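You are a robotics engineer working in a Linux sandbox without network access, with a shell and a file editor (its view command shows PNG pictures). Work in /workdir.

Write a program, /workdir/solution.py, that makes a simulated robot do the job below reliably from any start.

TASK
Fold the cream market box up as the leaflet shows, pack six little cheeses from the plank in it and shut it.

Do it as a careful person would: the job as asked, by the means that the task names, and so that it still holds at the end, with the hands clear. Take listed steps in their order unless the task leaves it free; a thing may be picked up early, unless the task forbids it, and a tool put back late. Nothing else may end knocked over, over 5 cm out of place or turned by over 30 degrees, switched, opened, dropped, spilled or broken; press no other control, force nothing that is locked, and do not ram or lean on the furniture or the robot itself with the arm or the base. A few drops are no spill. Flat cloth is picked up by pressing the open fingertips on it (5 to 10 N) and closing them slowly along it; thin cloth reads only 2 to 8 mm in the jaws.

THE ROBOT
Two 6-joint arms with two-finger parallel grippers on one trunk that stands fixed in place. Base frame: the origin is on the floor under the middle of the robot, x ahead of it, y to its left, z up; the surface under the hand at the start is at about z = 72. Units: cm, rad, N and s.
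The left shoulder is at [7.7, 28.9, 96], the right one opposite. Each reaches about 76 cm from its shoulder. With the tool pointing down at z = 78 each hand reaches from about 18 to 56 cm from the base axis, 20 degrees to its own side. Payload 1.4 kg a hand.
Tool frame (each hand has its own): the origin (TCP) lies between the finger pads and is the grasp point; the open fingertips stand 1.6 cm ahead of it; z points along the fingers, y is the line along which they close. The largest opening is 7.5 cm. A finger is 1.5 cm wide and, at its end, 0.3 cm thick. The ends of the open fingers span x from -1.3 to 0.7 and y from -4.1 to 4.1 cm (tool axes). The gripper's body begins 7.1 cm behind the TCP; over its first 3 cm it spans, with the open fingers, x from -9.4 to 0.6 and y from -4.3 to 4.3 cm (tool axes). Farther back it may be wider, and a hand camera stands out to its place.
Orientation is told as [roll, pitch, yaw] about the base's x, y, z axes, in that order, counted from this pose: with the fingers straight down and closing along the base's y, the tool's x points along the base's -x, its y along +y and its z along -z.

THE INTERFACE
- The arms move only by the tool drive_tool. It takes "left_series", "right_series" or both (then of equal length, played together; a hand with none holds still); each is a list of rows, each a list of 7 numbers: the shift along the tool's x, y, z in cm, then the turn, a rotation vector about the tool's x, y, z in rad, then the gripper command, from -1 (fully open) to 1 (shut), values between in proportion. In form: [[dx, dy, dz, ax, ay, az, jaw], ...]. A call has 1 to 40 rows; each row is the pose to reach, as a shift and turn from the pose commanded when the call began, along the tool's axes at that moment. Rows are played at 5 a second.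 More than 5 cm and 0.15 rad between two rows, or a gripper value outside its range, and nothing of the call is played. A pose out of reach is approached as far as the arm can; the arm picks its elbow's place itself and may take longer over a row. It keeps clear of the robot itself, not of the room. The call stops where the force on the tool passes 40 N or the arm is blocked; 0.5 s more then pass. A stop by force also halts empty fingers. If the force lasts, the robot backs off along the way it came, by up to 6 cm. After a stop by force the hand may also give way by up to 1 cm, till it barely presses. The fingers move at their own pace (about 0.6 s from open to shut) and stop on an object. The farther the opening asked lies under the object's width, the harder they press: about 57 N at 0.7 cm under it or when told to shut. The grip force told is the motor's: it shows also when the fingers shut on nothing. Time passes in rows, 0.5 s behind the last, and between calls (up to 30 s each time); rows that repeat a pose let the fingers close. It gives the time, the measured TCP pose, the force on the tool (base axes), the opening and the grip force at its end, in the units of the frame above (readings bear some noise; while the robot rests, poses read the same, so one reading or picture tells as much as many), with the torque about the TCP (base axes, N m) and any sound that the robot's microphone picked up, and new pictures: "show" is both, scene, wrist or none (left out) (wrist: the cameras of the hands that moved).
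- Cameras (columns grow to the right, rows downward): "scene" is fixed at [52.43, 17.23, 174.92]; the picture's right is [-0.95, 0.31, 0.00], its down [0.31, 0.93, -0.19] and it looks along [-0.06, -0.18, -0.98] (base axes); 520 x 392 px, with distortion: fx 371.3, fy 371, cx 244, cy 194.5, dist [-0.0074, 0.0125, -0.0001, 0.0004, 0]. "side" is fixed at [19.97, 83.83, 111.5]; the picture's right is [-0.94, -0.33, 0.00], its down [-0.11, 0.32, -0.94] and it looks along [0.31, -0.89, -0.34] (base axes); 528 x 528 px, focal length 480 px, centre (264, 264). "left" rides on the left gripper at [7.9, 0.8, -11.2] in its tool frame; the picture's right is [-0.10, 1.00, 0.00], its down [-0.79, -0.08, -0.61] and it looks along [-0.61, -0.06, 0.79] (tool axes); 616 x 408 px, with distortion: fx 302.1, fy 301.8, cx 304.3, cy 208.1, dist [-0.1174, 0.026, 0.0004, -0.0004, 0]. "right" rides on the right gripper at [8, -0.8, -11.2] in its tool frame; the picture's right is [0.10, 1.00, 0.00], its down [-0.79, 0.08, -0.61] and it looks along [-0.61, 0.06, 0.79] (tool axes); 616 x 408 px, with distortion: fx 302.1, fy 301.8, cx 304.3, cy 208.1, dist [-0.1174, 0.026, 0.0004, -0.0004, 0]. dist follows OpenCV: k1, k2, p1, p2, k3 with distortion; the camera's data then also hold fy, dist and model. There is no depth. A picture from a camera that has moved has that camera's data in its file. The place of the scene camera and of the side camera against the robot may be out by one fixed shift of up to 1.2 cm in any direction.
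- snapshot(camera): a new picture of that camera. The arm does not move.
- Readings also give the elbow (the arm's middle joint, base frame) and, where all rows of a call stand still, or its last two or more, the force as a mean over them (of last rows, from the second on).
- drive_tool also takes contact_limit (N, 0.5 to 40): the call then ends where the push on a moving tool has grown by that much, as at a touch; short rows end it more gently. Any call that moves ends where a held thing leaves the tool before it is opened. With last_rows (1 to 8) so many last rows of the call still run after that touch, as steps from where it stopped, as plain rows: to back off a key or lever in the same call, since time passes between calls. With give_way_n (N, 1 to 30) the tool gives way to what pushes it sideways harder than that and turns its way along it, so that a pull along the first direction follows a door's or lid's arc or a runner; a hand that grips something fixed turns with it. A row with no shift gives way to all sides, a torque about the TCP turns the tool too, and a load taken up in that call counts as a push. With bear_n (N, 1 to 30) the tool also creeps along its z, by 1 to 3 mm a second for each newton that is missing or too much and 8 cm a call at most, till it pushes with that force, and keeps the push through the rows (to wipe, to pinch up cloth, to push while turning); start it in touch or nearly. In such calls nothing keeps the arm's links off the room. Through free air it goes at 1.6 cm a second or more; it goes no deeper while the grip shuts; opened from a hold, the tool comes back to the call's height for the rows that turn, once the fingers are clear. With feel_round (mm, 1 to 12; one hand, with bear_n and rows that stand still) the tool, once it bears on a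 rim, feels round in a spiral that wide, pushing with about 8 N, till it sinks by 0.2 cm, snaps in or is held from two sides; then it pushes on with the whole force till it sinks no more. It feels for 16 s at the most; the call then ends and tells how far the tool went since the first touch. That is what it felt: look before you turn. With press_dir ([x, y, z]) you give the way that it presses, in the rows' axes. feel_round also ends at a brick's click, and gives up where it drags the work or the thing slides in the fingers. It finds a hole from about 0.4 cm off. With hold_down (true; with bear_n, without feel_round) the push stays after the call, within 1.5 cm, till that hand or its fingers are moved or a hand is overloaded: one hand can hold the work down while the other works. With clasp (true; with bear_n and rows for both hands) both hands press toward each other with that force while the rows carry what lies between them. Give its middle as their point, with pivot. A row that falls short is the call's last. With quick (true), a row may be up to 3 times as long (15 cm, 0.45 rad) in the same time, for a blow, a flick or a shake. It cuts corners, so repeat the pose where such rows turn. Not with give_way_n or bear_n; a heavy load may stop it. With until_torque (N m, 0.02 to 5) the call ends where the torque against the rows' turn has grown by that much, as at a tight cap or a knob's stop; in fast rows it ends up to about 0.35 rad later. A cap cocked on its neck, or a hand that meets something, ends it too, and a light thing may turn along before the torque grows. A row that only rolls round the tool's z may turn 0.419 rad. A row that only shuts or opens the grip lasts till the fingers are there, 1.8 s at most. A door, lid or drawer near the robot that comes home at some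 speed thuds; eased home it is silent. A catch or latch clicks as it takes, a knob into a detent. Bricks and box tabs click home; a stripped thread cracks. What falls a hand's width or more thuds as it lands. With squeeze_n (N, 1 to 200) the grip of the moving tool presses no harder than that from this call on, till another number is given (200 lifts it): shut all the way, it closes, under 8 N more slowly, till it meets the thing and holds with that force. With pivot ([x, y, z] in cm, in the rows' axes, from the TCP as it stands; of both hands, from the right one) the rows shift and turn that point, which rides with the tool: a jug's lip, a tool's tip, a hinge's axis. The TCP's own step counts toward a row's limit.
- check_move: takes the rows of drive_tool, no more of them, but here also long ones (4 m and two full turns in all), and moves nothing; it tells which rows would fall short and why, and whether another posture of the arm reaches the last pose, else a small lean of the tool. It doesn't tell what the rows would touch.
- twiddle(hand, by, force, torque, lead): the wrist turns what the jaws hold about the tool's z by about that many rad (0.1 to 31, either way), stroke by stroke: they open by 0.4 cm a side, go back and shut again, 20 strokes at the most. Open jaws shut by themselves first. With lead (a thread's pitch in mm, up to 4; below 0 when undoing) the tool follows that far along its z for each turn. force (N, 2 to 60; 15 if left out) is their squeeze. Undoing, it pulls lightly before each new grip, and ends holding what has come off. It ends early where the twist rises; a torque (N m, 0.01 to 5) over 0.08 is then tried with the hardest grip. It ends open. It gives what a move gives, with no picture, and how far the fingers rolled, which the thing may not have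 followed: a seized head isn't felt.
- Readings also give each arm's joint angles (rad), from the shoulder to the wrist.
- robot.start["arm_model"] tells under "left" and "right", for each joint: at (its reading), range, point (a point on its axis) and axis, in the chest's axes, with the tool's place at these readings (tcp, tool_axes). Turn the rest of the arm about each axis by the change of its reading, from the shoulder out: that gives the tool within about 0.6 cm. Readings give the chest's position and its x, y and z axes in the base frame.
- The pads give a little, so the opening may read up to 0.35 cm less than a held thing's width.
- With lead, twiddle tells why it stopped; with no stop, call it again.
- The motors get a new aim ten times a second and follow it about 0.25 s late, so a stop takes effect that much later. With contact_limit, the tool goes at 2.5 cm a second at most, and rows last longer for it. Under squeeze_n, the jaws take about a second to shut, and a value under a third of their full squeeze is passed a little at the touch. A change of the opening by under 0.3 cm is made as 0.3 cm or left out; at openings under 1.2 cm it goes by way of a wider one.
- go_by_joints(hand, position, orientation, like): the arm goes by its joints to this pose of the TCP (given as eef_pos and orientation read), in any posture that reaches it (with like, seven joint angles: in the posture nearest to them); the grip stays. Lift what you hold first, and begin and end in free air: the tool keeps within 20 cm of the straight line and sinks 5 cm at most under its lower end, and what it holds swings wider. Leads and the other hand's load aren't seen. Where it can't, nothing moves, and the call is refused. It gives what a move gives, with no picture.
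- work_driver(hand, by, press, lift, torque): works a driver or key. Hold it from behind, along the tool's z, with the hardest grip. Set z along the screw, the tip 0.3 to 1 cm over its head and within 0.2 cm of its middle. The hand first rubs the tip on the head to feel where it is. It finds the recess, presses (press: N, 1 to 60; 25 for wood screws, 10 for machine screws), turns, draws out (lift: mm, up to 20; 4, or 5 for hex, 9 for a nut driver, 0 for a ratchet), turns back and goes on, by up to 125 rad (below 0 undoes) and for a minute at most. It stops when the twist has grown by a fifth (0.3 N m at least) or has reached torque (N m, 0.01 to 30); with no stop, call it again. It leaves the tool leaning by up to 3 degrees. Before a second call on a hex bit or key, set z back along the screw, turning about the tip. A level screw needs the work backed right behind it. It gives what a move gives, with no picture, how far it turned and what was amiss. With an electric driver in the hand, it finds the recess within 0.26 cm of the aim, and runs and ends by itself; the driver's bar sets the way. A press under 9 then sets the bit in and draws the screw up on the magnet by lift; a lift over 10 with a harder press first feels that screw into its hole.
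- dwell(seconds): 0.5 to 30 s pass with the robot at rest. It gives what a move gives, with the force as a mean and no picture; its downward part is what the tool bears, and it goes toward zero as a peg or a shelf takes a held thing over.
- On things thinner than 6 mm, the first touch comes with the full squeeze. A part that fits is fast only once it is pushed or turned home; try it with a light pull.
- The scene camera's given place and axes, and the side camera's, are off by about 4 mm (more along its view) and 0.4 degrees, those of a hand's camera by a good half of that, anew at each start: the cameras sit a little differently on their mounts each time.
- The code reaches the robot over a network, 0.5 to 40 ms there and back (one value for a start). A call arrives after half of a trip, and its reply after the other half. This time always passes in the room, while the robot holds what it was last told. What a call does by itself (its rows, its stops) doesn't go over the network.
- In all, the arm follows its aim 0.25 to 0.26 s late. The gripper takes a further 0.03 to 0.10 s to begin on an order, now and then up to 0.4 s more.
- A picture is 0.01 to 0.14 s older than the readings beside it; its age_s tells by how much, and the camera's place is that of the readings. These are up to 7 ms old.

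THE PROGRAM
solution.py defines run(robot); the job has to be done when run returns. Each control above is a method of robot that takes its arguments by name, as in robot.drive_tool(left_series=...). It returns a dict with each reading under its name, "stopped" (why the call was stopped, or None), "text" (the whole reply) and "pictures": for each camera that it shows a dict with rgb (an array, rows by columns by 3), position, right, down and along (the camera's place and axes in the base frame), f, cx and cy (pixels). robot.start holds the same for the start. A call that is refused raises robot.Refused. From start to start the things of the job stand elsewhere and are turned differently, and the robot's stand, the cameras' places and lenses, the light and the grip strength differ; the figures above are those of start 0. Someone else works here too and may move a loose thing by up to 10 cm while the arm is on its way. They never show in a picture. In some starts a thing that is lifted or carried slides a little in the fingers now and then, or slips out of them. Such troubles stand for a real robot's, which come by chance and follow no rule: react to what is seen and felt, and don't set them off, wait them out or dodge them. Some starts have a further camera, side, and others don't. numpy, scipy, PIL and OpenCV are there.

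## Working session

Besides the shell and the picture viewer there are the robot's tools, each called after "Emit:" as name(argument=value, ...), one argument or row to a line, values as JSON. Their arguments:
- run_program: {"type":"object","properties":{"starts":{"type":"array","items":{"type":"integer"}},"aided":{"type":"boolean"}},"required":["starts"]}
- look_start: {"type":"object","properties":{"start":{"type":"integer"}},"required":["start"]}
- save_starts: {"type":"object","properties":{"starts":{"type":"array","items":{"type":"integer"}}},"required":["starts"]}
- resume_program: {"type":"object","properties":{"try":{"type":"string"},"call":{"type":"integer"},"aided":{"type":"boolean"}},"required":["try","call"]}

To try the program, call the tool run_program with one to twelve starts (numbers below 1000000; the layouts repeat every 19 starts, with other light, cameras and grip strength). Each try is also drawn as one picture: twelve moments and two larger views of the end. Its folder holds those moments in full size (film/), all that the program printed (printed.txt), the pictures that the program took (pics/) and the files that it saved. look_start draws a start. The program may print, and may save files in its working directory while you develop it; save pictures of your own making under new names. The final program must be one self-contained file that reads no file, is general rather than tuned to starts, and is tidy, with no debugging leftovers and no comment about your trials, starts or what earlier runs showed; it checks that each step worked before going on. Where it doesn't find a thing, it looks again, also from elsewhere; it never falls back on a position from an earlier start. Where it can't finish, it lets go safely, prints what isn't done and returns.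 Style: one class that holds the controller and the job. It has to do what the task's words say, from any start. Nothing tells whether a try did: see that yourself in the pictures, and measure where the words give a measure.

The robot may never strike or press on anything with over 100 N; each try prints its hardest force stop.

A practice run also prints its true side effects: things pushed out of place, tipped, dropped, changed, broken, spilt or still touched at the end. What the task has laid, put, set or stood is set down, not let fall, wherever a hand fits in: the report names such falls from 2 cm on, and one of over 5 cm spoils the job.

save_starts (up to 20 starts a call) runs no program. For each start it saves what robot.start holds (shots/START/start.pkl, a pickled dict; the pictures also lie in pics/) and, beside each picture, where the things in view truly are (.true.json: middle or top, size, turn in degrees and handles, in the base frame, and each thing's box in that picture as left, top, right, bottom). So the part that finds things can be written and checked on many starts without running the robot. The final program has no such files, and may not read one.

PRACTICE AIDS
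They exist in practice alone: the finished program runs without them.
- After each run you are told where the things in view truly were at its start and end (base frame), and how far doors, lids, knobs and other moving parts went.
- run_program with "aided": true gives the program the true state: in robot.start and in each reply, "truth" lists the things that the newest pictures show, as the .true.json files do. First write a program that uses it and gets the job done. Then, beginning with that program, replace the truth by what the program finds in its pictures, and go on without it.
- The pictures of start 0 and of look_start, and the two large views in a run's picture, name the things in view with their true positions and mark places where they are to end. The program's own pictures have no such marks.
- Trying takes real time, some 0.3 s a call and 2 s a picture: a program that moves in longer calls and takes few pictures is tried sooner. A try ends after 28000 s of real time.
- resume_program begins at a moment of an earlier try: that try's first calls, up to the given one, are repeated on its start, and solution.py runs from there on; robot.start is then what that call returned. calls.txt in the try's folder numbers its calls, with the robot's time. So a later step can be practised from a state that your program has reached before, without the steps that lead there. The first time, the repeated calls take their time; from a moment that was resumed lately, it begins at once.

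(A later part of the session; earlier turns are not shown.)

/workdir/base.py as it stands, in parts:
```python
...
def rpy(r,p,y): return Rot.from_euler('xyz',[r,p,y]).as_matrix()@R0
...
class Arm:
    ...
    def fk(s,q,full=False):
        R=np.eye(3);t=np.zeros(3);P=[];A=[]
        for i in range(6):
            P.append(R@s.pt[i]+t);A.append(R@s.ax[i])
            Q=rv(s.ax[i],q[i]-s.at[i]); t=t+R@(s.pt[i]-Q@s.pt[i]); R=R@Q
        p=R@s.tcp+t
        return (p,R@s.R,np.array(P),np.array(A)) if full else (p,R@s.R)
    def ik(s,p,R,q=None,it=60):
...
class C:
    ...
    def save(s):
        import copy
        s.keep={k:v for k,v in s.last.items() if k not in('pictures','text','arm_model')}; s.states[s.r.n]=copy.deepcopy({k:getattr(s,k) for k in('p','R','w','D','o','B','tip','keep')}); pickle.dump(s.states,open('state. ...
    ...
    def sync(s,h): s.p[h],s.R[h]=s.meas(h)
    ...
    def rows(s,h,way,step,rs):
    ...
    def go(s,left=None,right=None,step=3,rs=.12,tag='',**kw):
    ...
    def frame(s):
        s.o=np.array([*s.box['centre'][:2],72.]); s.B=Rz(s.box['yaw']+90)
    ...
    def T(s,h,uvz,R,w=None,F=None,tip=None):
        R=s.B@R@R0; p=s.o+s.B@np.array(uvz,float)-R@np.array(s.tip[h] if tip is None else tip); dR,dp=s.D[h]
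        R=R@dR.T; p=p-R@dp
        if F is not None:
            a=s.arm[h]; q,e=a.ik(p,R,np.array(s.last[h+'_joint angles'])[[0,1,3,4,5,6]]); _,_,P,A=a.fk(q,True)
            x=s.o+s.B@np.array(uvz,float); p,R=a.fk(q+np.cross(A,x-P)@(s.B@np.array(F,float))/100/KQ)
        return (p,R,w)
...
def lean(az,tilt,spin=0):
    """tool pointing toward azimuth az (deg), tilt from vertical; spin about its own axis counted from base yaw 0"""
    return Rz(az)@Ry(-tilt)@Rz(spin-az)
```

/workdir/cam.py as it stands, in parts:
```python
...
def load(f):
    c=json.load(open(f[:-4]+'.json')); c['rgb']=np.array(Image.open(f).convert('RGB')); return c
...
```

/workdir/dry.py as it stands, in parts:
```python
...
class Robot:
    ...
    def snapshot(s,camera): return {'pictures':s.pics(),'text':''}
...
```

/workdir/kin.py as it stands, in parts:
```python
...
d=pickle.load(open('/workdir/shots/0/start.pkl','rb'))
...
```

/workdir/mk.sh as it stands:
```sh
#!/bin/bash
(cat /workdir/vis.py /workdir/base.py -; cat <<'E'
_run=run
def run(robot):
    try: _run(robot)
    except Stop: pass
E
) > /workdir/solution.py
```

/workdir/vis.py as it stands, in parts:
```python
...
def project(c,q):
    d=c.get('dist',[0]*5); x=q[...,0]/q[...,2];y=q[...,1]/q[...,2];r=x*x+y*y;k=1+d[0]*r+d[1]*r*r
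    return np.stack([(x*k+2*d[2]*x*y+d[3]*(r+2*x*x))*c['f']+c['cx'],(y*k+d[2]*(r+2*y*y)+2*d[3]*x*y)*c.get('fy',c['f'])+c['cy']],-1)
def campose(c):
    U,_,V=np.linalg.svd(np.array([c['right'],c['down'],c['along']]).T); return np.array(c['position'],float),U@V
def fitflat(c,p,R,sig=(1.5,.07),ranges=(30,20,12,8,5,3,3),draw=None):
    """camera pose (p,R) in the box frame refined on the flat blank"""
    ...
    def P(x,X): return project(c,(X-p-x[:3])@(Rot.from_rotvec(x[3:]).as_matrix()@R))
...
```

Emit:
resume_program(
  try="runs/020_start0",
  call=17,
  aided=true,
)

```text
start 0: the program ran to its end; ended at 148 s after 19 calls; force stops 0; side effects: none; picture: runs/023_start0/film.png
truly, at the start (base frame, cm): cream market box middle [41.6, 13.0, 72.1], turned -88.0 degrees; little cheese middle [45.0, -17.7, 74.2], turned 120.0 degrees; cream market box inside top [41.8, 13.0, 72.3], turned -88.0 degrees; little cheese middle [36.8, -17.7, 74.2], turned -5.0 degrees; little cheese middle [36.8, -9.3, 74.2], turned -59.0 degrees; little cheese middle [53.2, -17.7, 74.2], turned 66.0 degrees; little cheese middle [45.0, -9.3, 74.2], turned -162.0 degrees; little cheese middle [53.2, -9.3, 74.2], turned -56.0 degrees; plank middle [45.0, -13.5, 72.5], turned -90.0 degrees; cream market box front wall middle [32.0, 12.6, 72.1], turned to -0.0 degrees (shut 90.0, open 0.0); cream market box wall top middle [29.2, 12.5, 72.1], turned to 0.0 degrees (shut 90.0, open 0.0); cream market box inner wall middle [26.5, 12.4, 72.1], turned to 0.0 degrees (shut 90.0, open 0.0); cream market box right front ear middle [32.4, 0.5, 72.1], turned to -0.0 degrees (shut 90.0, open 0.0); cream market box right side middle [42.1, 0.9, 72.1], turned to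 0.0 degrees (shut 90.0, open 0.0); cream market box left front ear middle [31.4, 24.7, 72.1], turned to -0.0 degrees (shut 90.0, open 0.0); cream market box left side middle [41.2, 25.1, 72.1], turned to -0.0 degrees (shut 90.0, open 0.0)
truly, at the end (base frame, cm): cream market box middle [42.8, 18.2, 72.2], turned -87.0 degrees; little cheese middle [45.0, -17.7, 74.2], turned 120.0 degrees; cream market box inside top [42.9, 18.2, 72.3], turned -87.0 degrees; little cheese middle [36.8, -17.7, 74.2], turned -5.0 degrees; little cheese middle [36.8, -9.3, 74.2], turned -59.0 degrees; little cheese middle [53.2, -17.7, 74.2], turned 66.0 degrees; little cheese middle [45.0, -9.3, 74.2], turned -162.0 degrees; little cheese middle [53.2, -9.3, 74.2], turned -56.0 degrees; cream market box right side middle [43.3, 8.5, 74.6], turned to 87.2 degrees (shut 90.0, open 0.0); cream market box right front ear middle [33.7, 7.4, 74.6], turned to -10.0 degrees (shut 90.0, open 0.0); cream market box right back ear middle [52.9, 8.5, 74.6], turned to -10.3 degrees (shut 90.0, open 0.0); cream market box front wall middle [33.1, 17.7, 72.2], turned to 0.2 degrees (shut 90.0, open 0.0); cream market box wall top middle [30.4, 17.5, 72.2], turned to -0.0 degrees (shut 90.0, open 0.0); cream market box back wall middle [52.4, 18.8, 72.1], turned to -0.0 degrees (shut 90.0, open 0.0); cream market box inner wall middle [27.6, 17.3, 72.2], turned to -0.0 degrees (shut 90.0, open 0.0); cream market box left side middle [42.0, 30.3, 72.2], turned to 1.1 degrees (shut 90.0, open 0.0)
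truly, parts that move: cream market box front wall turns from 90 (shut) to 0 (open) degrees: -0 at the start, -0 to 0.6 on the way, 0.2 at the end; cream market box wall top turns from 90 (shut) to 0 (open) degrees: 0 at the start, 0 to 0 on the way, -0 at the end; cream market box inner wall turns from 90 (shut) to 0 (open) degrees: 0 at the start, 0 to 0 on the way, -0 at the end; cream market box right front ear turns from 90 (shut) to 0 (open) degrees: -0 at the start, -22.8 to -0 on the way, -10 at the end; cream market box right side turns from 90 (shut) to 0 (open) degrees: 0 at the start, 0 to 146 on the way, 87.2 at the end; cream market box left front ear turns from 90 (shut) to 0 (open) degrees: -0 at the start, -0 to 0.2 on the way, 0.2 at the end; cream market box left side turns from 90 (shut) to 0 (open) degrees: -0 at the start, -0 to 1.7 on the way, 1.1 at the end; cream market box right back ear turns from 90 (shut) to 0 (open) degrees: -0 at the start, -23.2 to -0 on the way, -10.3 at the end
```

```bash
cd /workdir && ls runs | tail -1; cat runs/$(ls runs | tail -1)/log.txt
```

```text
023_start0
18  r(-8.1 -42.2 15.9) d(-0.1 -0.2 -0.1) F(-0.9 -0.3 -0.3) B(0.0 0.0)3/0 LS=1 LLW=1 
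19  l(-0.0 -8.0 10.1) d(-0.0 -0.0 0.1) F(-0.4 1.6 -0.1) w3.99 B(0.0 0.0)3/0 RS=67 
  look left [ 0.57  0.37 -0.53] [-0.62  0.39 -2.19] 146 161
20  l(-0.1 -10.2 1.8) d(-0.1 0.1 0.2) F(0.1 -0.8 0.0) w0.23 B(-0.0 -0.1)4/0 RS=67 
21 fold 113 l(0.3 -9.3 1.3) d(0.3 -0.2 0.5) F(-0.9 -0.8 3.0) w0.23 B(0.3 -0.3)4/0 RS=112 
22 open l(0.1 -10.8 7.0) d(0.1 0.0 -0.0) F(-0.8 1.5 0.3) w5.02 B(0.3 0.8)3/0 RS=67 
23  l(-0.1 -10.1 1.7) d(-0.1 0.1 0.2) F(0.5 -1.2 0.4) w0.23 B(-0.1 -0.1)4/0 RS=66 
24 fold 113 l(0.2 -9.3 1.2) d(0.2 -0.2 0.4) F(0.0 -1.1 2.6) w0.23 B(0.2 -0.3)4/0 RS=112 
26 open l(-0.1 -10.9 7.2) d(-0.1 0.0 0.1) F(-0.9 1.7 0.9) w5.05 B(0.1 0.6)3/0 RS=67 
27  l(-0.1 -10.3 1.7) d(-0.1 -0.0 0.2) F(0.0 0.1 -0.2) w0.23 B(-0.0 -0.2)4/0 RS=66 
28 fold 130 l(0.3 -8.9 1.0) d(0.3 -0.2 0.4) F(0.9 -0.0 -0.1) w0.23 B(0.4 -0.2)3/0 RS=129 LS=1 
29 open l(-0.3 -9.8 6.7) d(-0.3 0.1 -0.4) F(-2.1 2.1 0.1) w5.02 B(0.2 0.8)3/0 RS=70 
30  l(-0.1 -10.1 1.6) d(-0.1 0.1 0.0) F(0.5 -1.3 -0.1) w0.23 B(-0.0 -0.2)4/0 RS=70 
31 fold 148 l(0.7 -8.6 1.1) d(0.7 -0.2 0.9) F(-0.2 0.1 3.9) w0.30 B(0.6 -0.0)5/2 RS=142 RFE=-10 RBE=-10 LS=2 
32 open l(-0.1 -8.5 6.7) d(-0.1 0.1 -0.3) F(-1.3 1.3 -0.7) w5.05 B(0.2 1.0)3/0 RS=77 RFE=-1 RBE=-1 
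33  l(-0.1 -9.9 1.7) d(-0.1 0.0 0.1) F(-0.0 -0.9 1.1) w0.23 B(-0.1 -0.2)4/0 RS=77 RFE=-1 RBE=-1 
34 fold 148 l(0.7 -8.6 0.9) d(0.7 -0.2 0.7) F(-1.5 0.7 3.6) w0.30 B(0.6 -0.1)4/1 RS=143 RFE=-11 RBE=-11 LS=1 
36 open l(-0.1 -8.2 6.7) d(-0.1 -0.1 -0.3) F(1.9 -0.9 -1.6) w5.05 B(0.2 0.4)3/0 RS=87 RFE=-10 RBE=-10 LS=1 
```

```bash
cd /workdir && python3 - <<'EOF'
import pickle,numpy as np
from scipy.spatial.transform import Rotation as Rot
np.set_printoptions(precision=2,suppress=True,linewidth=200)
R0=np.diag([-1.,1,-1])
for run,h in (('020','right'),('023','left')):
    rec=pickle.load(open(f'runs/{run}_start0/rec.pkl','rb'))
    for cmd,hs,l in rec:
        if h not in hs: continue
        R=Rot.from_euler('xyz',l[h+'_orientation']).as_matrix()@R0
        t=l['truth']; t=t['things'] if isinstance(t,dict) else t
        rs=[x['now'] for x in t if x['name'].endswith('right side')]
        print(run,rs,'F',np.array(l[h+'_force']),'T',np.array(l[h+'_wrist_torque']),'lag',np.degrees(Rot.from_matrix(R@cmd[h][1].T).as_rotvec()))
print([x for x in t if 'box' in x['name']][:3])
EOF
```

```text
020 [0.0] F [-0.9 -0.9  0.4] T [ 0.02 -0.02 -0.04] lag [ 0.13 -0.5  -0.42]
020 [-0.0] F [-0.2 -0.4 -0.6] T [ 0.   -0.02  0.01] lag [ 0.08 -0.62  0.12]
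020 [-0.0] F [ 1.8 -5.4  3.7] T [-0.35 -0.02 -0.06] lag [-7.15  0.85 -2.15]
020 [2.6] F [-0.4 -1.8 -0.4] T [0.   0.04 0.02] lag [-1.64  1.29 -0.64]
020 [27.5] F [-1.6 -0.8  0.6] T [ 0.1  -0.09  0.07] lag [-0.1   0.62  0.21]
020 [37.0] F [-0.3 -0.8 -0.2] T [0.22 0.08 0.06] lag [1.79 0.03 0.41]
020 [56.1] F [-0.6 -2.1  3.7] T [0.19 0.19 0.07] lag [ 3.68 -0.06  0.27]
020 [76.7] F [-0.3 -1.   2.6] T [0.22 0.16 0.04] lag [ 3.58 -0.34 -0.3 ]
020 [97.4] F [-0.1 -0.6  2. ] T [ 0.13  0.16 -0.1 ] lag [ 3.31 -0.82 -0.26]
020 [113.1] F [-1.4 -1.1  1.3] T [ 0.15  0.03 -0.02] lag [ 2.65 -0.89 -0.31]
020 [113.3] F [-1.1  0.2  2.8] T [ 0.14  0.04 -0.02] lag [ 2.6  -0.9  -0.28]
020 [113.4] F [-1.4 -0.6  2. ] T [ 0.12  0.05 -0.03] lag [ 2.57 -1.02 -0.3 ]
020 [66.7] F [-0.5 -1.7  1.7] T [-0.01 -0.01  0.02] lag [-2.5  -1.19  0.23]
020 [66.7] F [ 2.5  3.8 -0.8] T [-0.05  0.06  0.02] lag [-0.56  0.22  0.09]
020 [66.7] F [-0.1  0.5 -0.5] T [-0.02  0.01 -0.03] lag [-0.56  0.28 -0.13]
023 [66.7] F [-0.5  1.6 -0.1] T [-0.02 -0.01 -0.04] lag [-0.5  -0.16 -0.09]
023 [66.6] F [ 0.1 -0.8  0. ] T [ 0.04  0.02 -0.04] lag [ 0.29  0.   -0.18]
023 [112.1] F [-0.9 -0.8  3. ] T [ 0.14 -0.06  0.08] lag [ 0.02 -0.33  0.34]
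023 [66.8] F [-0.9  1.5  0.3] T [-0.02  0.02  0.01] lag [-0.65 -0.   -0.25]
023 [66.4] F [ 0.6 -1.2  0.4] T [ 0.04  0.06 -0.04] lag [ 0.32  0.09 -0.11]
023 [112.2] F [ 0.1 -1.1  2.6] T [0.13 0.05 0.03] lag [-0.1 -0.3  0.3]
023 [66.8] F [-1.   1.6  0.9] T [-0.1   0.01 -0.05] lag [-0.22  0.12 -0.06]
023 [66.2] F [ 0.   0.1 -0.2] T [0.04 0.01 0.  ] lag [ 0.31  0.03 -0.22]
023 [129.0] F [ 0.9  0.  -0.1] T [0.14 0.01 0.  ] lag [ 0.06 -0.49 -0.12]
023 [70.1] F [-2.2  2.   0.1] T [-0.07 -0.07 -0.01] lag [ 0.11  0.67 -0.23]
023 [69.6] F [ 0.6 -1.3 -0.1] T [ 0.01  0.06 -0.02] lag [ 0.46  0.03 -0.12]
023 [142.3] F [-0.2  0.1  3.9] T [0.56 0.2  0.12] lag [ 0.26 -1.63  0.33]
023 [77.1] F [-1.4  1.2 -0.7] T [-0.06 -0.03 -0.02] lag [-0.12  0.6   0.15]
023 [76.8] F [ 0.  -0.9  1.1] T [ 0.01 -0.01  0.  ] lag [ 0.22 -0.1  -0.08]
023 [142.8] F [-1.5  0.6  3.6] T [0.62 0.15 0.04] lag [ 0.5  -1.48  0.15]
023 [87.2] F [ 1.9 -0.8 -1.6] T [-0.04  0.05  0.02] lag [-0.24  0.33  0.25]
[{'name': 'cream market box', 'centre': [42.8, 18.2, 72.2], 'size': [19.3, 14.3, 0.3], 'yaw': -87.0, 'tilt': 0, 'foot_top_z': [72.0, 72.3]}, {'name': 'cream market box inside', 'top': [42.9, 18.2, 72.3], 'size': [16.6, 10.6], 'yaw': -87.0}, {'name': 'cream market box right side', 'centre': [43.3, 8.5, 74.6], 'moves': 'turns', 'axis': [-1.0, -0.06, 0.0], 'pivot': [43.3, 8.6, 72.2], 'now': 87.2, 'shut_open': [90.0, 0.0]}]
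```

```bash
cd /workdir && ./mk.sh <<'EOF'
def run(robot):
    c=C(robot); c.frame(); rng=np.random.default_rng(1); data=[]
    park={'left':((30,45,97),rpy(0,0,0),7.5),'right':((30,-42,97),rpy(0,0,0),7.5)}
    c.go(left=[park['left']],right=[park['right']])
    sc=robot.snapshot(camera='scene')['pictures']['scene']
    for h,sg in (('left',1),('right',-1)):
        a=c.arm[h]; n=0
        while n<22:
            x=np.array([rng.uniform(-12,14),rng.uniform(-14,14),rng.uniform(9,20)])
            R=lean(rng.uniform(-180,180),rng.uniform(0,50),rng.uniform(-90,90))
            p,Rw,_=c.T(h,x,R); q,e=a.ik(p,Rw)
            if e>.02 or (q<a.rng[:,0]+.15).any() or (q>a.rng[:,1]-.15).any() or abs(q[4])>1.35 and 0: continue
            cam=p+Rw@[8,0,-11.2]; d=Rw@[-.61,0,.79]; wr=p-18*Rw[:,2]
            if d[2]>-.55 or min(cam[0],wr[0])<27 or cam[2]<80: continue
            hit=c.B.T@(cam+d*(72-cam[2])/d[2]-c.o)
            if abs(hit[0]-4)>14 or abs(hit[1])>10: continue
            ok=True; qq=None
            for pp,RR,_ in c.rows(h,[(p,Rw,7.5)],3,.12):
                qq,e=a.ik(pp,RR,qq if qq is not None else np.array(c.last[h+'_joint angles'])[[0,1,3,4,5,6]]); ok&=e<.02
            if not ok: continue
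            n+=1
            try: c.go(**{h:[(p,Rw,[7.5,0,3][n%3])]},show='wrist')
            except Stop: c.sync(h)
            data.append((h,{k:v for k,v in c.last.items() if k not in('pictures','text')},c.last['pictures'][h]))
        c.go(**{h:[(np.array([36,sg*22,95.]),rpy(0,0,0),7.5),park[h]]})
    pickle.dump((data,sc,c.o,c.B),open('cal.pkl','wb'))
EOF
python3 dry.py 0 2>&1 | tail -5
```

```text
dry ok
```

Emit:
run_program(
  starts=[0,5],
  aided=true,
)

```text
start 0: the program ran to its end; ended at 135 s after 48 calls; force stops 0; side effects: none; picture: runs/024_start0/film.png
truly, at the start (base frame, cm): cream market box middle [41.6, 13.0, 72.1], turned -88.0 degrees; little cheese middle [45.0, -17.7, 74.2], turned 120.0 degrees; cream market box inside top [41.8, 13.0, 72.3], turned -88.0 degrees; little cheese middle [36.8, -17.7, 74.2], turned -5.0 degrees; little cheese middle [36.8, -9.3, 74.2], turned -59.0 degrees; little cheese middle [53.2, -17.7, 74.2], turned 66.0 degrees; little cheese middle [45.0, -9.3, 74.2], turned -162.0 degrees; little cheese middle [53.2, -9.3, 74.2], turned -56.0 degrees; plank middle [45.0, -13.5, 72.5], turned -90.0 degrees; cream market box front wall middle [32.0, 12.6, 72.1], turned to -0.0 degrees (shut 90.0, open 0.0); cream market box wall top middle [29.2, 12.5, 72.1], turned to 0.0 degrees (shut 90.0, open 0.0); cream market box inner wall middle [26.5, 12.4, 72.1], turned to 0.0 degrees (shut 90.0, open 0.0); cream market box right front ear middle [32.4, 0.5, 72.1], turned to -0.0 degrees (shut 90.0, open 0.0); cream market box right side middle [42.1, 0.9, 72.1], turned to 0.0 degrees (shut 90.0, open 0.0); cream market box left front ear middle [31.4, 24.7, 72.1], turned to -0.0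 degrees (shut 90.0, open 0.0); cream market box left side middle [41.2, 25.1, 72.1], turned to -0.0 degrees (shut 90.0, open 0.0)
truly, at the end (base frame, cm): cream market box middle [41.6, 13.0, 72.1], turned -88.0 degrees; little cheese middle [45.0, -17.7, 74.2], turned 120.0 degrees; cream market box inside top [41.8, 13.0, 72.3], turned -88.0 degrees; little cheese middle [36.8, -17.7, 74.2], turned -5.0 degrees; little cheese middle [36.8, -9.3, 74.2], turned -59.0 degrees; little cheese middle [53.2, -17.7, 74.2], turned 66.0 degrees; little cheese middle [45.0, -9.3, 74.2], turned -162.0 degrees; little cheese middle [53.2, -9.3, 74.2], turned -56.0 degrees; bottled plums jar middle [38.6, -57.0, 100.3], turned 168.0 degrees; bottled ratatouille jar middle [2.2, -57.1, 100.3], turned -166.0 degrees; cream market box left front ear middle [31.4, 24.7, 72.1], turned to -0.0 degrees (shut 90.0, open 0.0); bottled pears jar middle [26.4, -57.5, 68.3], turned 162.0 degrees; bottled pears jar middle [38.1, -57.6, 68.3], turned -160.0 degrees; cream market box left side middle [41.2, 25.1, 72.1], turned to -0.0 degrees (shut 90.0, open 0.0); bottled pears jar middle [14.3, -57.5, 68.3], turned -155.0 degrees; cream market box left back ear middle [50.7, 25.5, 72.1], turned to 0.0 degrees (shut 90.0, open 0.0)
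truly, parts that move: cream market box front wall turns from 90 (shut) to 0 (open) degrees: -0 at the start, -0 to -0 on the way, -0 at the end; cream market box wall top turns from 90 (shut) to 0 (open) degrees: 0 at the start, 0 to 0 on the way, 0 at the end; cream market box inner wall turns from 90 (shut) to 0 (open) degrees: 0 at the start, 0 to 0 on the way, 0 at the end; cream market box right front ear turns from 90 (shut) to 0 (open) degrees: -0 at the start, -0 to -0 on the way, -0 at the end; cream market box right side turns from 90 (shut) to 0 (open) degrees: 0 at the start, 0 to 0 on the way, 0 at the end; cream market box left front ear turns from 90 (shut) to 0 (open) degrees: -0 at the start, -0 to -0 on the way, -0 at the end; cream market box left side turns from 90 (shut) to 0 (open) degrees: -0 at the start, -0 to -0 on the way, -0 at the end; cream market box left back ear turns from 90 (shut) to 0 (open) degrees: 0 at the start, 0 to 0 on the way, 0 at the end

start 5: the program ran to its end; ended at 150 s after 48 calls; force stops 0; side effects: none; picture: runs/024_start5/film.png
truly, at the start (base frame, cm): cream market box middle [45.1, 16.6, 72.1], turned -91.0 degrees; little cheese middle [33.8, -8.9, 74.2], turned -62.0 degrees; cream market box inside top [45.3, 16.6, 72.3], turned -91.0 degrees; little cheese middle [33.5, -17.3, 74.2], turned -7.0 degrees; little cheese middle [49.8, -18.1, 74.2], turned 63.0 degrees; little cheese middle [42.0, -9.3, 74.2], turned -164.0 degrees; little cheese middle [50.2, -9.7, 74.2], turned -59.0 degrees; little cheese middle [41.6, -17.7, 74.2], turned 117.0 degrees; cream market box right front ear middle [35.2, 4.6, 72.1], turned to -0.0 degrees (shut 90.0, open 0.0); cream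 market box wall top middle [32.7, 16.8, 72.1], turned to 0.0 degrees (shut 90.0, open 0.0); plank middle [41.8, -13.5, 72.5], turned -93.0 degrees; cream market box inner wall middle [30.0, 16.8, 72.1], turned to 0.0 degrees (shut 90.0, open 0.0); cream market box front wall middle [35.5, 16.7, 72.1], turned to -0.0 degrees (shut 90.0, open 0.0); cream market box right side middle [44.9, 4.4, 72.1], turned to 0.0 degrees (shut 90.0, open 0.0); cream market box left front ear middle [35.6, 28.8, 72.1], turned to -0.0 degrees (shut 90.0, open 0.0); cream market box right back ear middle [54.5, 4.3, 72.1], turned to 0.0 degrees (shut 90.0, open 0.0)
truly, at the end (base frame, cm): cream market box middle [45.1, 16.6, 72.1], turned -91.0 degrees; little cheese middle [33.8, -8.9, 74.2], turned -62.0 degrees; cream market box inside top [45.3, 16.6, 72.3], turned -91.0 degrees; little cheese middle [33.5, -17.3, 74.2], turned -7.0 degrees; little cheese middle [49.8, -18.1, 74.2], turned 63.0 degrees; little cheese middle [42.0, -9.3, 74.2], turned -164.0 degrees; little cheese middle [50.2, -9.7, 74.2], turned -59.0 degrees; little cheese middle [41.6, -17.7, 74.2], turned 117.0 degrees; bottled plums jar middle [38.6, -57.0, 100.3], turned 168.0 degrees; cream market box left front ear middle [35.6, 28.8, 72.1], turned to -0.0 degrees (shut 90.0, open 0.0); bottled pears jar middle [26.4, -57.5, 68.3], turned 162.0 degrees; cream market box left side middle [45.3, 28.7, 72.1], turned to -0.0 degrees (shut 90.0, open 0.0); bottled pears jar middle [38.1, -57.6, 68.3], turned -160.0 degrees; bottled pears jar middle [14.3, -57.5, 68.3], turned -155.0 degrees; cream market box inner wall middle [30.0, 16.8, 72.1], turned to 0.0 degrees (shut 90.0, open 0.0); cream market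 box wall top middle [32.7, 16.8, 72.1], turned to 0.0 degrees (shut 90.0, open 0.0)
truly, parts that move: cream market box right front ear turns from 90 (shut) to 0 (open) degrees: -0 at the start, -0 to -0 on the way, -0 at the end; cream market box wall top turns from 90 (shut) to 0 (open) degrees: 0 at the start, 0 to 0 on the way, 0 at the end; cream market box inner wall turns from 90 (shut) to 0 (open) degrees: 0 at the start, 0 to 0 on the way, 0 at the end; cream market box front wall turns from 90 (shut) to 0 (open) degrees: -0 at the start, -0 to -0 on the way, -0 at the end; cream market box right side turns from 90 (shut) to 0 (open) degrees: 0 at the start, 0 to 0 on the way, 0 at the end; cream market box left front ear turns from 90 (shut) to 0 (open) degrees: -0 at the start, -0 to -0 on the way, -0 at the end; cream market box right back ear turns from 90 (shut) to 0 (open) degrees: 0 at the start, 0 to 0 on the way, 0 at the end; cream market box left side turns from 90 (shut) to 0 (open) degrees: -0 at the start, -0 to -0 on the way, -0 at the end
```

```bash
cd /workdir; ls runs | tail -2; grep -h -v "^[0-9]*  [lr](.*[0-9]/0 *$" runs/024*/log.txt runs/025*/log.txt | cut -c1-250
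```

```text
024_start0
024_start5grep: runs/025*/log.txt: No such file or directory
```

```bash
cd /workdir && cat > tmp/calfit.py <<'EOF'
import sys,pickle; sys.path.insert(0,'/workdir')
import os; os.chdir('/workdir/tmp')
exec(open('/workdir/vis.py').read()); exec(open('/workdir/base.py').read())
out={}
for run in ('024_start0','024_start5'):
    data,sc,o,B=pickle.load(open(f'/workdir/runs/{run}/cal.pkl','rb')); rows=[]
    for h,l,c in data:
        pc,Rc=campose(c); best=None
        for k in range(6):
            rg=np.random.default_rng(k); dR=Rot.from_rotvec(rg.normal(size=3)*.03*(k>0)).as_matrix()
            p1,R1,i=fitflat(c,B.T@(pc-o),dR@B.T@Rc)
            if best is None or i['n']>best[2]['n']: best=(p1,R1,i)
            if i['n']>.85*i['tot'] and i['n']>150: break
        p1,R1,i=best
        rows.append(dict(h=h,l=l,pc=pc,Rc=Rc,p=p1,R=R1,n=i['n'],tot=i['tot'],cov=i['cov']))
        print(run[-1],h[0],i['n'],i['tot'],(o+B@p1-pc),np.degrees(Rot.from_matrix(B@R1@Rc.T).as_rotvec()),np.array(l[h+'_joint angles'])[[0,1,3,4,5,6]]) if len(rows)%4==0 else 0
    out[run]=(rows,o,B)
pickle.dump(out,open('calfit.pkl','wb'))
EOF
time python3 tmp/calfit.py
```

```text
0 l 329 371 [ 0.36 -0.13 -0.76] [-0.87  0.34 -1.36] [ 0.48  0.87  1.21  1.33  1.93 -0.55]
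0 l 357 378 [ 0.63 -0.18 -0.61] [-0.98 -0.53 -1.87] [ 0.21  0.69  1.37  1.1   1.62 -0.81]
0 l 232 268 [-0.28  0.19 -0.41] [-0.84 -1.65 -1.43] [0.04 0.74 1.74 0.36 0.8  1.65]
0 l 328 366 [ 0.01  0.67 -0.25] [-1.17  0.07 -1.41] [0.66 0.64 1.59 0.95 1.5  1.74]
0 l 355 372 [-0.02  0.63 -0.11] [-1.49  0.25 -1.57] [0.77 0.46 1.52 1.23 1.71 1.84]
0 r 218 256 [ 0.3  -0.55  0.22] [-4.23  0.03  1.88] [0.67 1.14 0.6  1.29 1.46 0.46]
0 r 206 229 [ 0.49  0.37 -0.64] [-3.78  0.13  1.33] [0.47 0.98 1.1  0.68 0.95 1.35]
0 r 261 300 [ 0.46 -0.37 -0.71] [-3.73 -0.59  2.65] [0.92 0.95 1.04 1.16 1.53 1.8 ]
0 r 267 291 [ 0.44  0.03 -0.94] [-4.14 -0.28  1.28] [0.69 0.75 1.46 0.55 1.25 1.75]
0 r 285 303 [ 0.84 -0.09  0.49] [-3.26 -1.14  2.39] [0.69 0.81 0.97 1.23 1.38 0.48]
0 r 197 205 [ 0.56 -0.41 -0.33] [-3.94  0.09  2.27] [0.58 1.08 0.78 0.99 1.17 0.76]
5 l 181 187 [ 0.31 -0.4   0.14] [ 0.69 -0.57  0.01] [ 0.38  0.8   1.27  0.88  1.63 -0.79]
5 l 255 275 [ 0.48 -0.14 -0.01] [ 0.97 -0.82 -0.2 ] [ 0.64  0.51  1.79  0.78  1.78 -0.12]
5 l 280 296 [ 0.25 -0.53  0.04] [ 0.85 -0.77 -0.17] [ 0.71  0.44  1.88  0.79  2.   -0.76]
5 l 246 284 [ 0.44 -0.03 -0.28] [ 1.   -0.56 -0.19] [0.33 0.69 1.32 1.2  1.33 0.06]
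5 l 276 315 [ 0.08  0.59 -0.21] [ 1.02 -0.4  -0.06] [0.54 0.66 1.56 0.98 1.51 1.57]
5 r 202 298 [-1.08  1.21 -0.38] [-4.52 -1.35 -2.33] [0.66 0.89 1.   1.13 1.03 0.46]
5 r 59 101 [-0.28 -0.74  0.1 ] [-0.57  2.36 -2.57] [0.41 1.28 0.47 1.09 0.84 1.08]
5 r 206 226 [ 0.8   0.17 -0.98] [-2.05 -1.01 -2.89] [0.89 1.22 0.46 1.37 1.83 0.9 ]
5 r 305 333 [ 0.94  0.74 -0.84] [-2.74  1.99 -2.88] [0.66 0.48 1.91 0.15 1.08 1.41]
5 r 313 339 [ 0.84  0.26 -1.21] [-2.85 -0.66 -2.71] [0.86 1.1  0.7  1.28 1.52 1.19]
5 r 239 267 [ 0.92  0.36 -1.33] [-2.33  1.43 -2.8 ] [0.75 0.77 1.58 0.22 1.33 1.71]
real	0m5.977s
user	0m5.369s
sys	0m0.529s
```

```bash
cd /workdir && cat > tmp/calmod.py <<'EOF'
import sys,pickle; sys.path.insert(0,'/workdir')
import os; os.chdir('/workdir/tmp')
exec(open('/workdir/vis.py').read()); exec(open('/workdir/base.py').read())
out=pickle.load(open('calfit.pkl','rb'))
def sk(v): return np.array([[0,-v[2],v[1]],[v[2],0,-v[0]],[-v[1],v[0],0]])
for run,(rows,o,B) in out.items():
    am=pickle.load(open('/workdir/shots/%s/start.pkl'%run[9:],'rb'))['arm_model']
    for h in H:
        a=Arm(am[h]); Y=[];F={k:[] for k in('rigid','joint','cam','grav','rot')}; W=[]
        for r in rows:
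            if r['h']!=h or r['n']<.75*r['tot'] or r['n']<120: continue
            q=np.array(r['l'][h+'_joint angles'])[[0,1,3,4,5,6]]; p,R,P,A=a.fk(q,True); pt=np.array(r['l'][h+'_eef_pos'])
            w=Rot.from_matrix(B@r['R']@r['Rc'].T).as_rotvec(); d=o+B@r['p']-r['pc']+np.cross(w,pt-r['pc'])
            Y.append(np.r_[d,w]); J=np.vstack([np.cross(A,p-P).T,A.T])
            G=lambda c,Q:np.block([[Q,-sk(pt-c)@Q],[np.zeros((3,3)),Q]])
            F['rigid'].append(G(np.array([40,10,75.]),np.eye(3))); F['joint'].append(J); F['cam'].append(G(r['pc'],r['Rc']))
            ms=[(P[2],1.2,2),(P[3],.8,3),(P[4],.4,4),(p-10*R[:,2],.8,6)]
            tau=np.array([sum(np.cross(x-P[i],[0,0,-m*.0981])@A[i] for x,m,k in ms if k>i) for i in range(6)])
            F['grav'].append(J*tau)
        Y=np.array(Y); sc=np.array([1,1,1,20,20,20.])
        print(run,h,len(Y),'raw',Y.std(0)[:3],np.degrees(Y.std(0)[3:]))
        for keys in(('rigid',),('joint',),('joint','cam'),('joint','cam','grav'),('rigid','cam'),('rigid','joint','cam'),('rigid','joint','cam','grav')):
            M=np.concatenate([np.array(F[k]) for k in keys],2)*sc[:,None]; M=M.reshape(-1,M.shape[2]); y=(Y*sc).ravel()
            pr=np.concatenate([{'rigid':[1,1,1,.05,.05,.05],'joint':[.05]*6,'cam':[.3,.3,.3,.006,.006,.006],'grav':[.01,.005,.005,.02,.02,.02]}[k] for k in keys])
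            x=np.linalg.solve(M.T@M/.01+np.diag(1/pr**2),M.T@y/.01); e=(y-M@x).reshape(-1,6)/sc
            print('  ',keys,np.sqrt((e**2).mean(0))[:3],np.degrees(np.sqrt((e**2).mean(0))[3:]))
            if keys==('joint','cam','grav'): print('      joint',np.degrees(x[:6]),'cam',x[6:9],np.degrees(x[9:12]),'grav',np.degrees(x[12:]))
EOF
python3 tmp/calmod.py
```

```text
024_start0 left 22 raw [0.14 0.22 0.16] [0.38 0.66 0.24]
   ('rigid',) [0.16 0.22 0.16] [0.38 0.66 0.28]
   ('joint',) [0.12 0.26 0.09] [0.27 0.32 0.18]
   ('joint', 'cam') [0.08 0.12 0.07] [0.2  0.33 0.16]
   ('joint', 'cam', 'grav') [0.08 0.1  0.06] [0.22 0.25 0.16]
      joint [-0.11 -0.85  0.62 -0.69 -0.67 -1.7 ] cam [-0.09  0.02  0.64] [ 0.33 -0.05  0.02] grav [ 0.    0.04 -0.03  0.97  0.03 -0.28]
   ('rigid', 'cam') [0.11 0.12 0.14] [0.25 0.41 0.2 ]
   ('rigid', 'joint', 'cam') [0.06 0.09 0.06] [0.21 0.31 0.15]
   ('rigid', 'joint', 'cam', 'grav') [0.07 0.07 0.05] [0.21 0.24 0.15]
024_start0 right 22 raw [0.33 0.34 0.6 ] [0.66 0.79 0.52]
   ('rigid',) [0.33 0.35 0.47] [0.66 0.86 0.53]
   ('joint',) [0.33 0.38 0.32] [0.47 0.73 0.27]
   ('joint', 'cam') [0.31 0.35 0.32] [0.47 0.7  0.24]
   ('joint', 'cam', 'grav') [0.23 0.29 0.28] [0.47 0.64 0.24]
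      joint [-0.23  0.8  -5.1   4.74  3.49 -2.76] cam [0.23 0.11 0.07] [0.44 0.42 0.21] grav [ 0.    0.15  0.07  2.94 -1.05  1.99]
   ('rigid', 'cam') [0.28 0.35 0.37] [0.64 0.87 0.4 ]
   ('rigid', 'joint', 'cam') [0.21 0.28 0.29] [0.48 0.72 0.23]
   ('rigid', 'joint', 'cam', 'grav') [0.2  0.22 0.25] [0.41 0.55 0.2 ]
024_start5 left 22 raw [0.29 0.38 0.23] [0.18 0.43 0.15]
   ('rigid',) [0.27 0.4  0.22] [0.19 0.44 0.21]
   ('joint',) [0.28 0.38 0.11] [0.2  0.34 0.18]
   ('joint', 'cam') [0.09 0.13 0.06] [0.16 0.18 0.16]
   ('joint', 'cam', 'grav') [0.08 0.12 0.06] [0.15 0.11 0.16]
      joint [ 0.37 -0.26  0.94  0.21  0.96  0.11] cam [0.24 0.26 0.42] [0.02 0.18 0.05] grav [ 0.    0.01 -0.23  0.89  0.15 -0.18]
   ('rigid', 'cam') [0.1  0.13 0.12] [0.16 0.21 0.16]
   ('rigid', 'joint', 'cam') [0.07 0.09 0.07] [0.16 0.18 0.15]
   ('rigid', 'joint', 'cam', 'grav') [0.06 0.09 0.06] [0.15 0.14 0.15]
024_start5 right 17 raw [0.22 0.27 0.36] [0.3  1.2  0.25]
   ('rigid',) [0.2  0.48 0.21] [0.31 1.2  0.5 ]
   ('joint',) [0.25 0.34 0.17] [0.25 0.31 0.25]
   ('joint', 'cam') [0.14 0.21 0.14] [0.23 0.28 0.13]
   ('joint', 'cam', 'grav') [0.11 0.18 0.1 ] [0.24 0.29 0.12]
      joint [ 0.05  0.89 -1.15  1.66  2.71  2.51] cam [-0.03 -0.03  0.86] [0.4  0.03 0.1 ] grav [ 0.   -0.02  0.02  1.31 -0.22  1.4 ]
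   ('rigid', 'cam') [0.13 0.29 0.21] [0.39 0.51 0.31]
   ('rigid', 'joint', 'cam') [0.08 0.13 0.08] [0.24 0.12 0.13]
   ('rigid', 'joint', 'cam', 'grav') [0.08 0.12 0.07] [0.24 0.11 0.12]
```

```bash
cd /workdir && cat > tmp/tips.py <<'EOF'
import sys,pickle,os; os.chdir('/workdir/tmp')
exec(open('/workdir/vis.py').read()); exec(open('/workdir/base.py').read())
from PIL import Image, ImageDraw
W=Image.new('RGB',(1200,2*280))
for k,(n,h) in enumerate(((0,'left'),(5,'left'),(0,'right'),(5,'right'))):
    s=pickle.load(open(f'/workdir/shots/{n}/start.pkl','rb')); c=s['pictures'][h]; pc,Rc=campose(c)
    p=np.array(s[h+'_eef_pos']); R=rpy(*s[h+'_orientation'])
    print(R.T@(pc-p),(R.T@Rc).T.ravel(),c['f'],c['cx'],c['cy'])
    im=Image.fromarray(c['rgb']).crop((205,140,405,233)).resize((600,279),Image.BICUBIC); d=ImageDraw.Draw(im)
    for y in(-3.75,3.75):
        for x in(.5,-.65):
            u=project(c,(p+R@[x,y,1.6]-pc)@Rc); u=(u+.5-[205,140])*3; d.ellipse([*(u-1.5),*(u+1.5)],fill=(0,255,0) if x>0 else (255,0,0))
    W.paste(im,(k%2*600,k//2*280))
W.save('/workdir/tmp/s.png')
EOF
python3 tmp/tips.py
```

```text
[  8.04   0.89 -11.1 ] [-0.09  1.   -0.   -0.79 -0.08 -0.61 -0.61 -0.06  0.79] 302.1 304.3 208.1
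[  7.95   0.88 -11.12] [-0.1   1.   -0.   -0.79 -0.08 -0.61 -0.61 -0.06  0.79] 302.1 304.3 208.1
[  7.93  -0.83 -11.1 ] [ 0.1   1.   -0.   -0.79  0.08 -0.61 -0.61  0.06  0.79] 302.1 304.3 208.1
[  7.93  -0.81 -11.15] [ 0.1   1.   -0.   -0.79  0.08 -0.61 -0.61  0.06  0.79] 302.1 304.3 208.1
```

View /workdir/tmp/s.png

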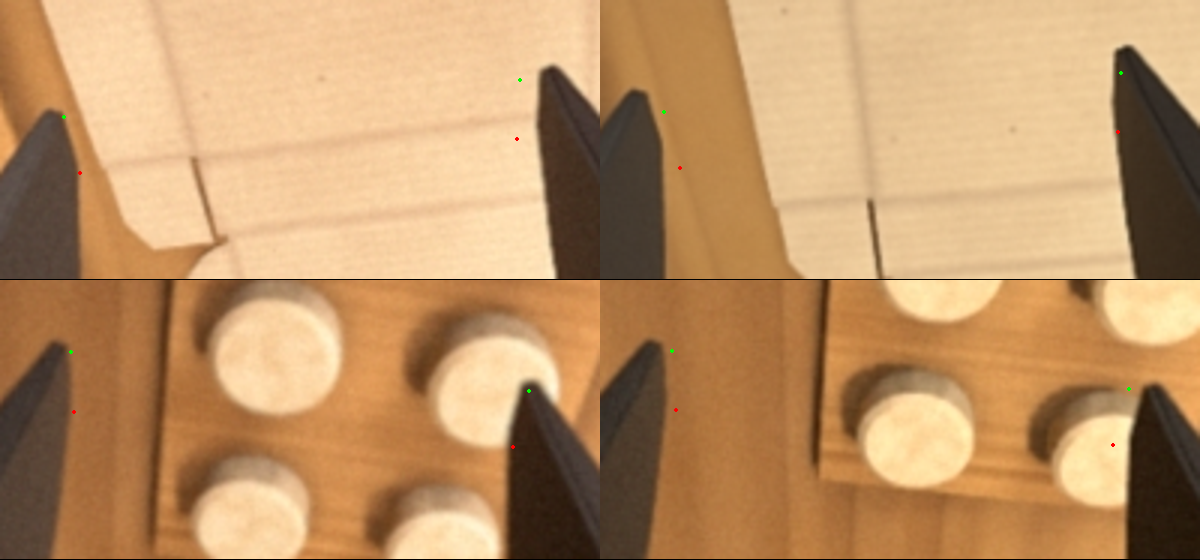

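```bash
cd /workdir && cat > tmp/tips2.py <<'EOF'
import sys,pickle,os; os.chdir('/workdir/tmp')
exec(open('/workdir/vis.py').read()); exec(open('/workdir/base.py').read())
def apex(c,u0):
    x0,y0=int(u0[0])-25,int(u0[1])-25
    g=cv2.GaussianBlur(c['rgb'][y0:y0+56,x0:x0+51,0].astype(np.float32),(0,0),.6); g=cv2.resize(g,None,fx=4,fy=4,interpolation=cv2.INTER_CUBIC)
    lo=np.percentile(g[-40:],15); res=None; th=lo+30
    for it in range(2):
        n,lab,st,_=cv2.connectedComponentsWithStats((g<th).astype(np.uint8)); k=1+np.argmax([(lab[-30:]==i).sum() for i in range(1,n)])
        ys,xs=np.nonzero(lab==k); y=ys.min(); x=xs[ys<y+8].mean()
        th=(np.median(g[y+16:y+28,int(x)-3:int(x)+4])+np.median(g[max(y-20,0):max(y-10,1),int(x)-8:int(x)+9]))/2
    return np.array([x0+(x+.5)/4-.5,y0+y/4-.5])
T={}
for n in range(19):
    s=pickle.load(open(f'/workdir/shots/{n}/start.pkl','rb'))
    for h in H:
        c=s['pictures'][h]; pc,Rc=campose(c); p=np.array(s[h+'_eef_pos']); R=rpy(*s[h+'_orientation'])
        X=np.array([(p+R@[.6,y,1.6]-pc)@Rc for y in(-3.9,3.9)]); U=np.array([apex(c,u) for u in project(c,X)])
        t=np.zeros(3)
        for it in range(4):
            r=(project(c,X-t)-U).ravel(); J=np.stack([((project(c,X-t-1e-4*e)-U).ravel()-r)/1e-4 for e in np.eye(3)],1); t-=np.linalg.lstsq(J,r,rcond=None)[0]
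        T[n,h]=t; print(n,h[0],t,'%.1f'%abs(r).max(),end=' | ')
    print()
for h in H: A=np.array([T[n,h] for n in range(19)]); print(h,A.mean(0),A.std(0))
pickle.dump(T,open('tipcal.pkl','wb'))
EOF
python3 tmp/tips2.py
```

```text
0 l [-0.16  0.    0.73] 0.5 | 0 r [ 0.11  0.09 -0.12] 0.2 | 
1 l [ 0.19 -0.41  0.24] 0.1 | 1 r [-0.02  0.04 -0.08] 0.2 | 
2 l [ 0.12 -0.1  -0.02] 0.2 | 2 r [0.18 0.11 0.05] 0.1 | 
3 l [ 0.36 -0.    0.28] 0.3 | 3 r [ 0.06 -0.13  0.38] 0.1 | 
4 l [ 0.04 -0.13  0.44] 0.2 | 4 r [-0.1  -0.06 -0.04] 0.7 | 
5 l [0.17 0.25 0.44] 0.1 | 5 r [-0.02 -0.07  0.75] 0.2 | 
6 l [ 0.18  0.03 -0.01] 0.0 | 6 r [-0.    0.05  0.22] 0.0 | 
7 l [0.08 0.13 0.16] 0.3 | 7 r [0.2  0.09 0.25] 0.0 | 
8 l [-0.21 -0.31  0.23] 0.1 | 8 r [-0.33  0.02  0.29] 0.1 | 
9 l [ 0.22 -0.05  0.38] 0.2 | 9 r [-0.17  0.16  0.38] 0.0 | 
10 l [-0.06  0.   -0.05] 0.3 | 10 r [-0.09 -0.02 -0.07] 0.0 | 
11 l [ 0.17 -0.22  0.38] 0.3 | 11 r [-0.11 -0.12  0.27] 0.2 | 
12 l [ 0.01 -0.1   0.34] 0.5 | 12 r [-0.13  0.81 -0.96] 13.2 | 
13 l [-0.14 -0.   -0.  ] 0.1 | 13 r [0.13 0.11 0.17] 0.3 | 
14 l [ 0.16 -0.07 -0.09] 0.1 | 14 r [-0.06 -0.38  0.63] 0.2 | 
15 l [0.06 0.06 0.05] 0.2 | 15 r [ 0.07 -0.14 -0.13] 0.1 | 
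16 l [-0.24  0.11 -0.31] 0.3 | 16 r [ 0.15 -0.02 -0.08] 0.1 | 
17 l [ 0.18 -0.09  0.22] 0.2 | 17 r [-0.11  0.06  0.17] 0.2 | 
18 l [-0.09  0.16 -0.08] 0.0 | 18 r [-0.26  0.02  0.3 ] 0.1 | 
left [ 0.05 -0.04  0.17] [0.16 0.16 0.24]
right [-0.03  0.03  0.13] [0.14 0.22 0.35]
```

```bash
cd /workdir && cat > tmp/calmod2.py <<'EOF'
import sys,pickle; sys.path.insert(0,'/workdir')
import os; os.chdir('/workdir/tmp')
exec(open('/workdir/vis.py').read()); exec(open('/workdir/base.py').read())
out=pickle.load(open('calfit.pkl','rb')); T=pickle.load(open('tipcal.pkl','rb'))
sc=np.array([1,1,1,20,20,20.]); blocks=[]
for run,(rows,o,B) in out.items():
    am=pickle.load(open('/workdir/shots/%s/start.pkl'%run[9:],'rb'))['arm_model']
    for h in H:
        a=Arm(am[h]); t=T[int(run[9:]),h]-[0,0,.1]
        for r in rows:
            if r['h']!=h or r['n']<.8*r['tot'] or r['n']<120: continue
            q=np.array(r['l'][h+'_joint angles'])[[0,1,3,4,5,6]]; p,R,P,A=a.fk(q,True); pt=np.array(r['l'][h+'_eef_pos']); pc=r['pc']+r['Rc']@t
            w=Rot.from_matrix(B@r['R']@r['Rc'].T).as_rotvec(); d=o+B@r['p']-pc+np.cross(w,pt-pc)
            J=np.vstack([np.cross(A,p-P).T,A.T])
            ms=[(P[2],1.2,2),(P[3],.8,3),(P[4],.4,4),(p-12*R[:,2],.8,6)]
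            tau=np.array([sum(np.cross(x-P[i],[0,0,-m*.0981])@A[i] for x,m,k in ms if k>i) for i in range(6)])
            blocks.append((len(set(b[0] for b in blocks)|{(run,h)})-1 and (run,h) or (run,h),np.r_[d,w],J,tau,pt-o,q))
keys=list(dict.fromkeys(b[0] for b in blocks)); runs=list(out)
for mode in('none','grav','grav+sign'):
    M=[];Y=[]
    for k,y,J,tau,r,q in blocks:
        m=np.zeros((6,24+6+12)); i=keys.index(k); m[:,6*i:6*i+6]=J; j=24+3*runs.index(k[0]); m[:2,j:j+2]=-np.eye(2); m[:,j+2]=-np.r_[np.cross([0,0,1],r),0,0,1]
        if 'grav' in mode: m[:,30:36]=J*tau
        if 'sign' in mode: m[:,36:]=J*np.tanh(tau/.15)
        M.append(m*sc[:,None]);Y.append(y*sc)
    M=np.array(M);Y=np.array(Y); W=np.ones(len(Y)); pr=np.r_[[.06]*24,[.05,.05,.006]*2,[.01]*3,[.03]*3,[.01]*6]
    for it in range(6):
        A_=(M*W[:,None,None]).reshape(-1,42); x=np.linalg.solve(A_.T@A_/.01+np.diag(1/pr**2),A_.T@(Y*W[:,None]).ravel()/.01); e=Y-M@x; W=1/np.sqrt(1+(e**2).mean(1)/.02)
    print(mode,'grav',np.degrees(x[30:36]),'sign',np.degrees(x[36:]),'box',x[24:30])
    for i,k in enumerate(keys):
        ee=e[[b[0]==k for b in blocks]]/sc; m=1.48*np.median(abs(ee),0); print('  ',k,len(ee),np.degrees(x[6*i:6*i+6]),m[:3],np.degrees(m[3:]),'max',abs(ee).max(0)[:3])
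print(np.array([b[3] for b in blocks]).mean(0),np.array([b[3] for b in blocks]).std(0)); print(a.rng)
EOF
python3 tmp/calmod2.py
```

```text
none grav [0. 0. 0. 0. 0. 0.] sign [0. 0. 0. 0. 0. 0.] box [-0.18 -0.11 -0.01 -0.16 -0.11 -0.  ]
   ('024_start0', 'left') 21 [ 0.1  -0.59  0.77 -0.68 -0.68 -1.87] [0.13 0.08 0.05] [0.18 0.22 0.27] max [0.34 0.2  0.16]
   ('024_start0', 'right') 21 [-0.16  2.32 -3.6   4.28  2.79 -2.49] [0.35 0.28 0.16] [0.36 0.34 0.22] max [0.83 0.98 1.08]
   ('024_start5', 'left') 22 [ 0.58 -0.24  0.22 -0.01  1.09  0.14] [0.14 0.13 0.07] [0.13 0.31 0.15] max [0.27 0.29 0.14]
   ('024_start5', 'right') 15 [ 0.12  0.65 -0.52  1.68  2.49  2.75] [0.21 0.23 0.12] [0.29 0.17 0.22] max [0.28 0.28 0.24]
grav grav [ 0.    0.01 -0.08  1.14 -0.31  0.96] sign [0. 0. 0. 0. 0. 0.] box [-0.17 -0.11 -0.01 -0.12 -0.09 -0.  ]
   ('024_start0', 'left') 21 [ 0.07 -0.64  1.02 -0.59 -0.67 -1.93] [0.05 0.11 0.04] [0.24 0.19 0.13] max [0.29 0.19 0.17]
   ('024_start0', 'right') 21 [-0.16  2.25 -3.37  4.19  2.87 -2.42] [0.23 0.2  0.14] [0.39 0.31 0.25] max [0.74 0.92 1.07]
   ('024_start5', 'left') 22 [ 0.52 -0.25  0.41  0.07  1.08  0.11] [0.09 0.11 0.08] [0.18 0.14 0.15] max [0.23 0.31 0.11]
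   ('024_start5', 'right') 15 [ 0.07  0.76 -0.67  1.7   2.53  2.69] [0.1  0.12 0.1 ] [0.21 0.25 0.14] max [0.23 0.26 0.25]
grav+sign grav [ 0.    0.01 -0.08  1.32 -0.8   0.82] sign [ 0.    0.05 -0.07 -0.08  0.17  0.03] box [-0.17 -0.11 -0.01 -0.12 -0.09 -0.  ]
   ('024_start0', 'left') 21 [ 0.07 -0.7   1.09 -0.59 -0.66 -1.93] [0.06 0.11 0.04] [0.22 0.17 0.15] max [0.3  0.18 0.16]
   ('024_start0', 'right') 21 [-0.15  2.18 -3.3   4.19  2.88 -2.41] [0.26 0.21 0.14] [0.37 0.31 0.25] max [0.74 0.93 1.07]
   ('024_start5', 'left') 22 [ 0.51 -0.31  0.46  0.07  1.09  0.1 ] [0.09 0.1  0.07] [0.22 0.15 0.16] max [0.23 0.32 0.11]
   ('024_start5', 'right') 15 [ 0.07  0.72 -0.65  1.73  2.54  2.69] [0.1  0.1  0.09] [0.19 0.3  0.16] max [0.24 0.26 0.25]
[ 0.   10.14  4.79  0.12  0.14 -0.04] [0.   1.83 0.36 0.28 0.28 0.09]
[[-2.58  3.02]
 [-1.54  2.06]
 [ 0.03  3.05]
 [-1.54  1.54]
 [ 0.03  3.11]
 [-2.06  2.06]]
```

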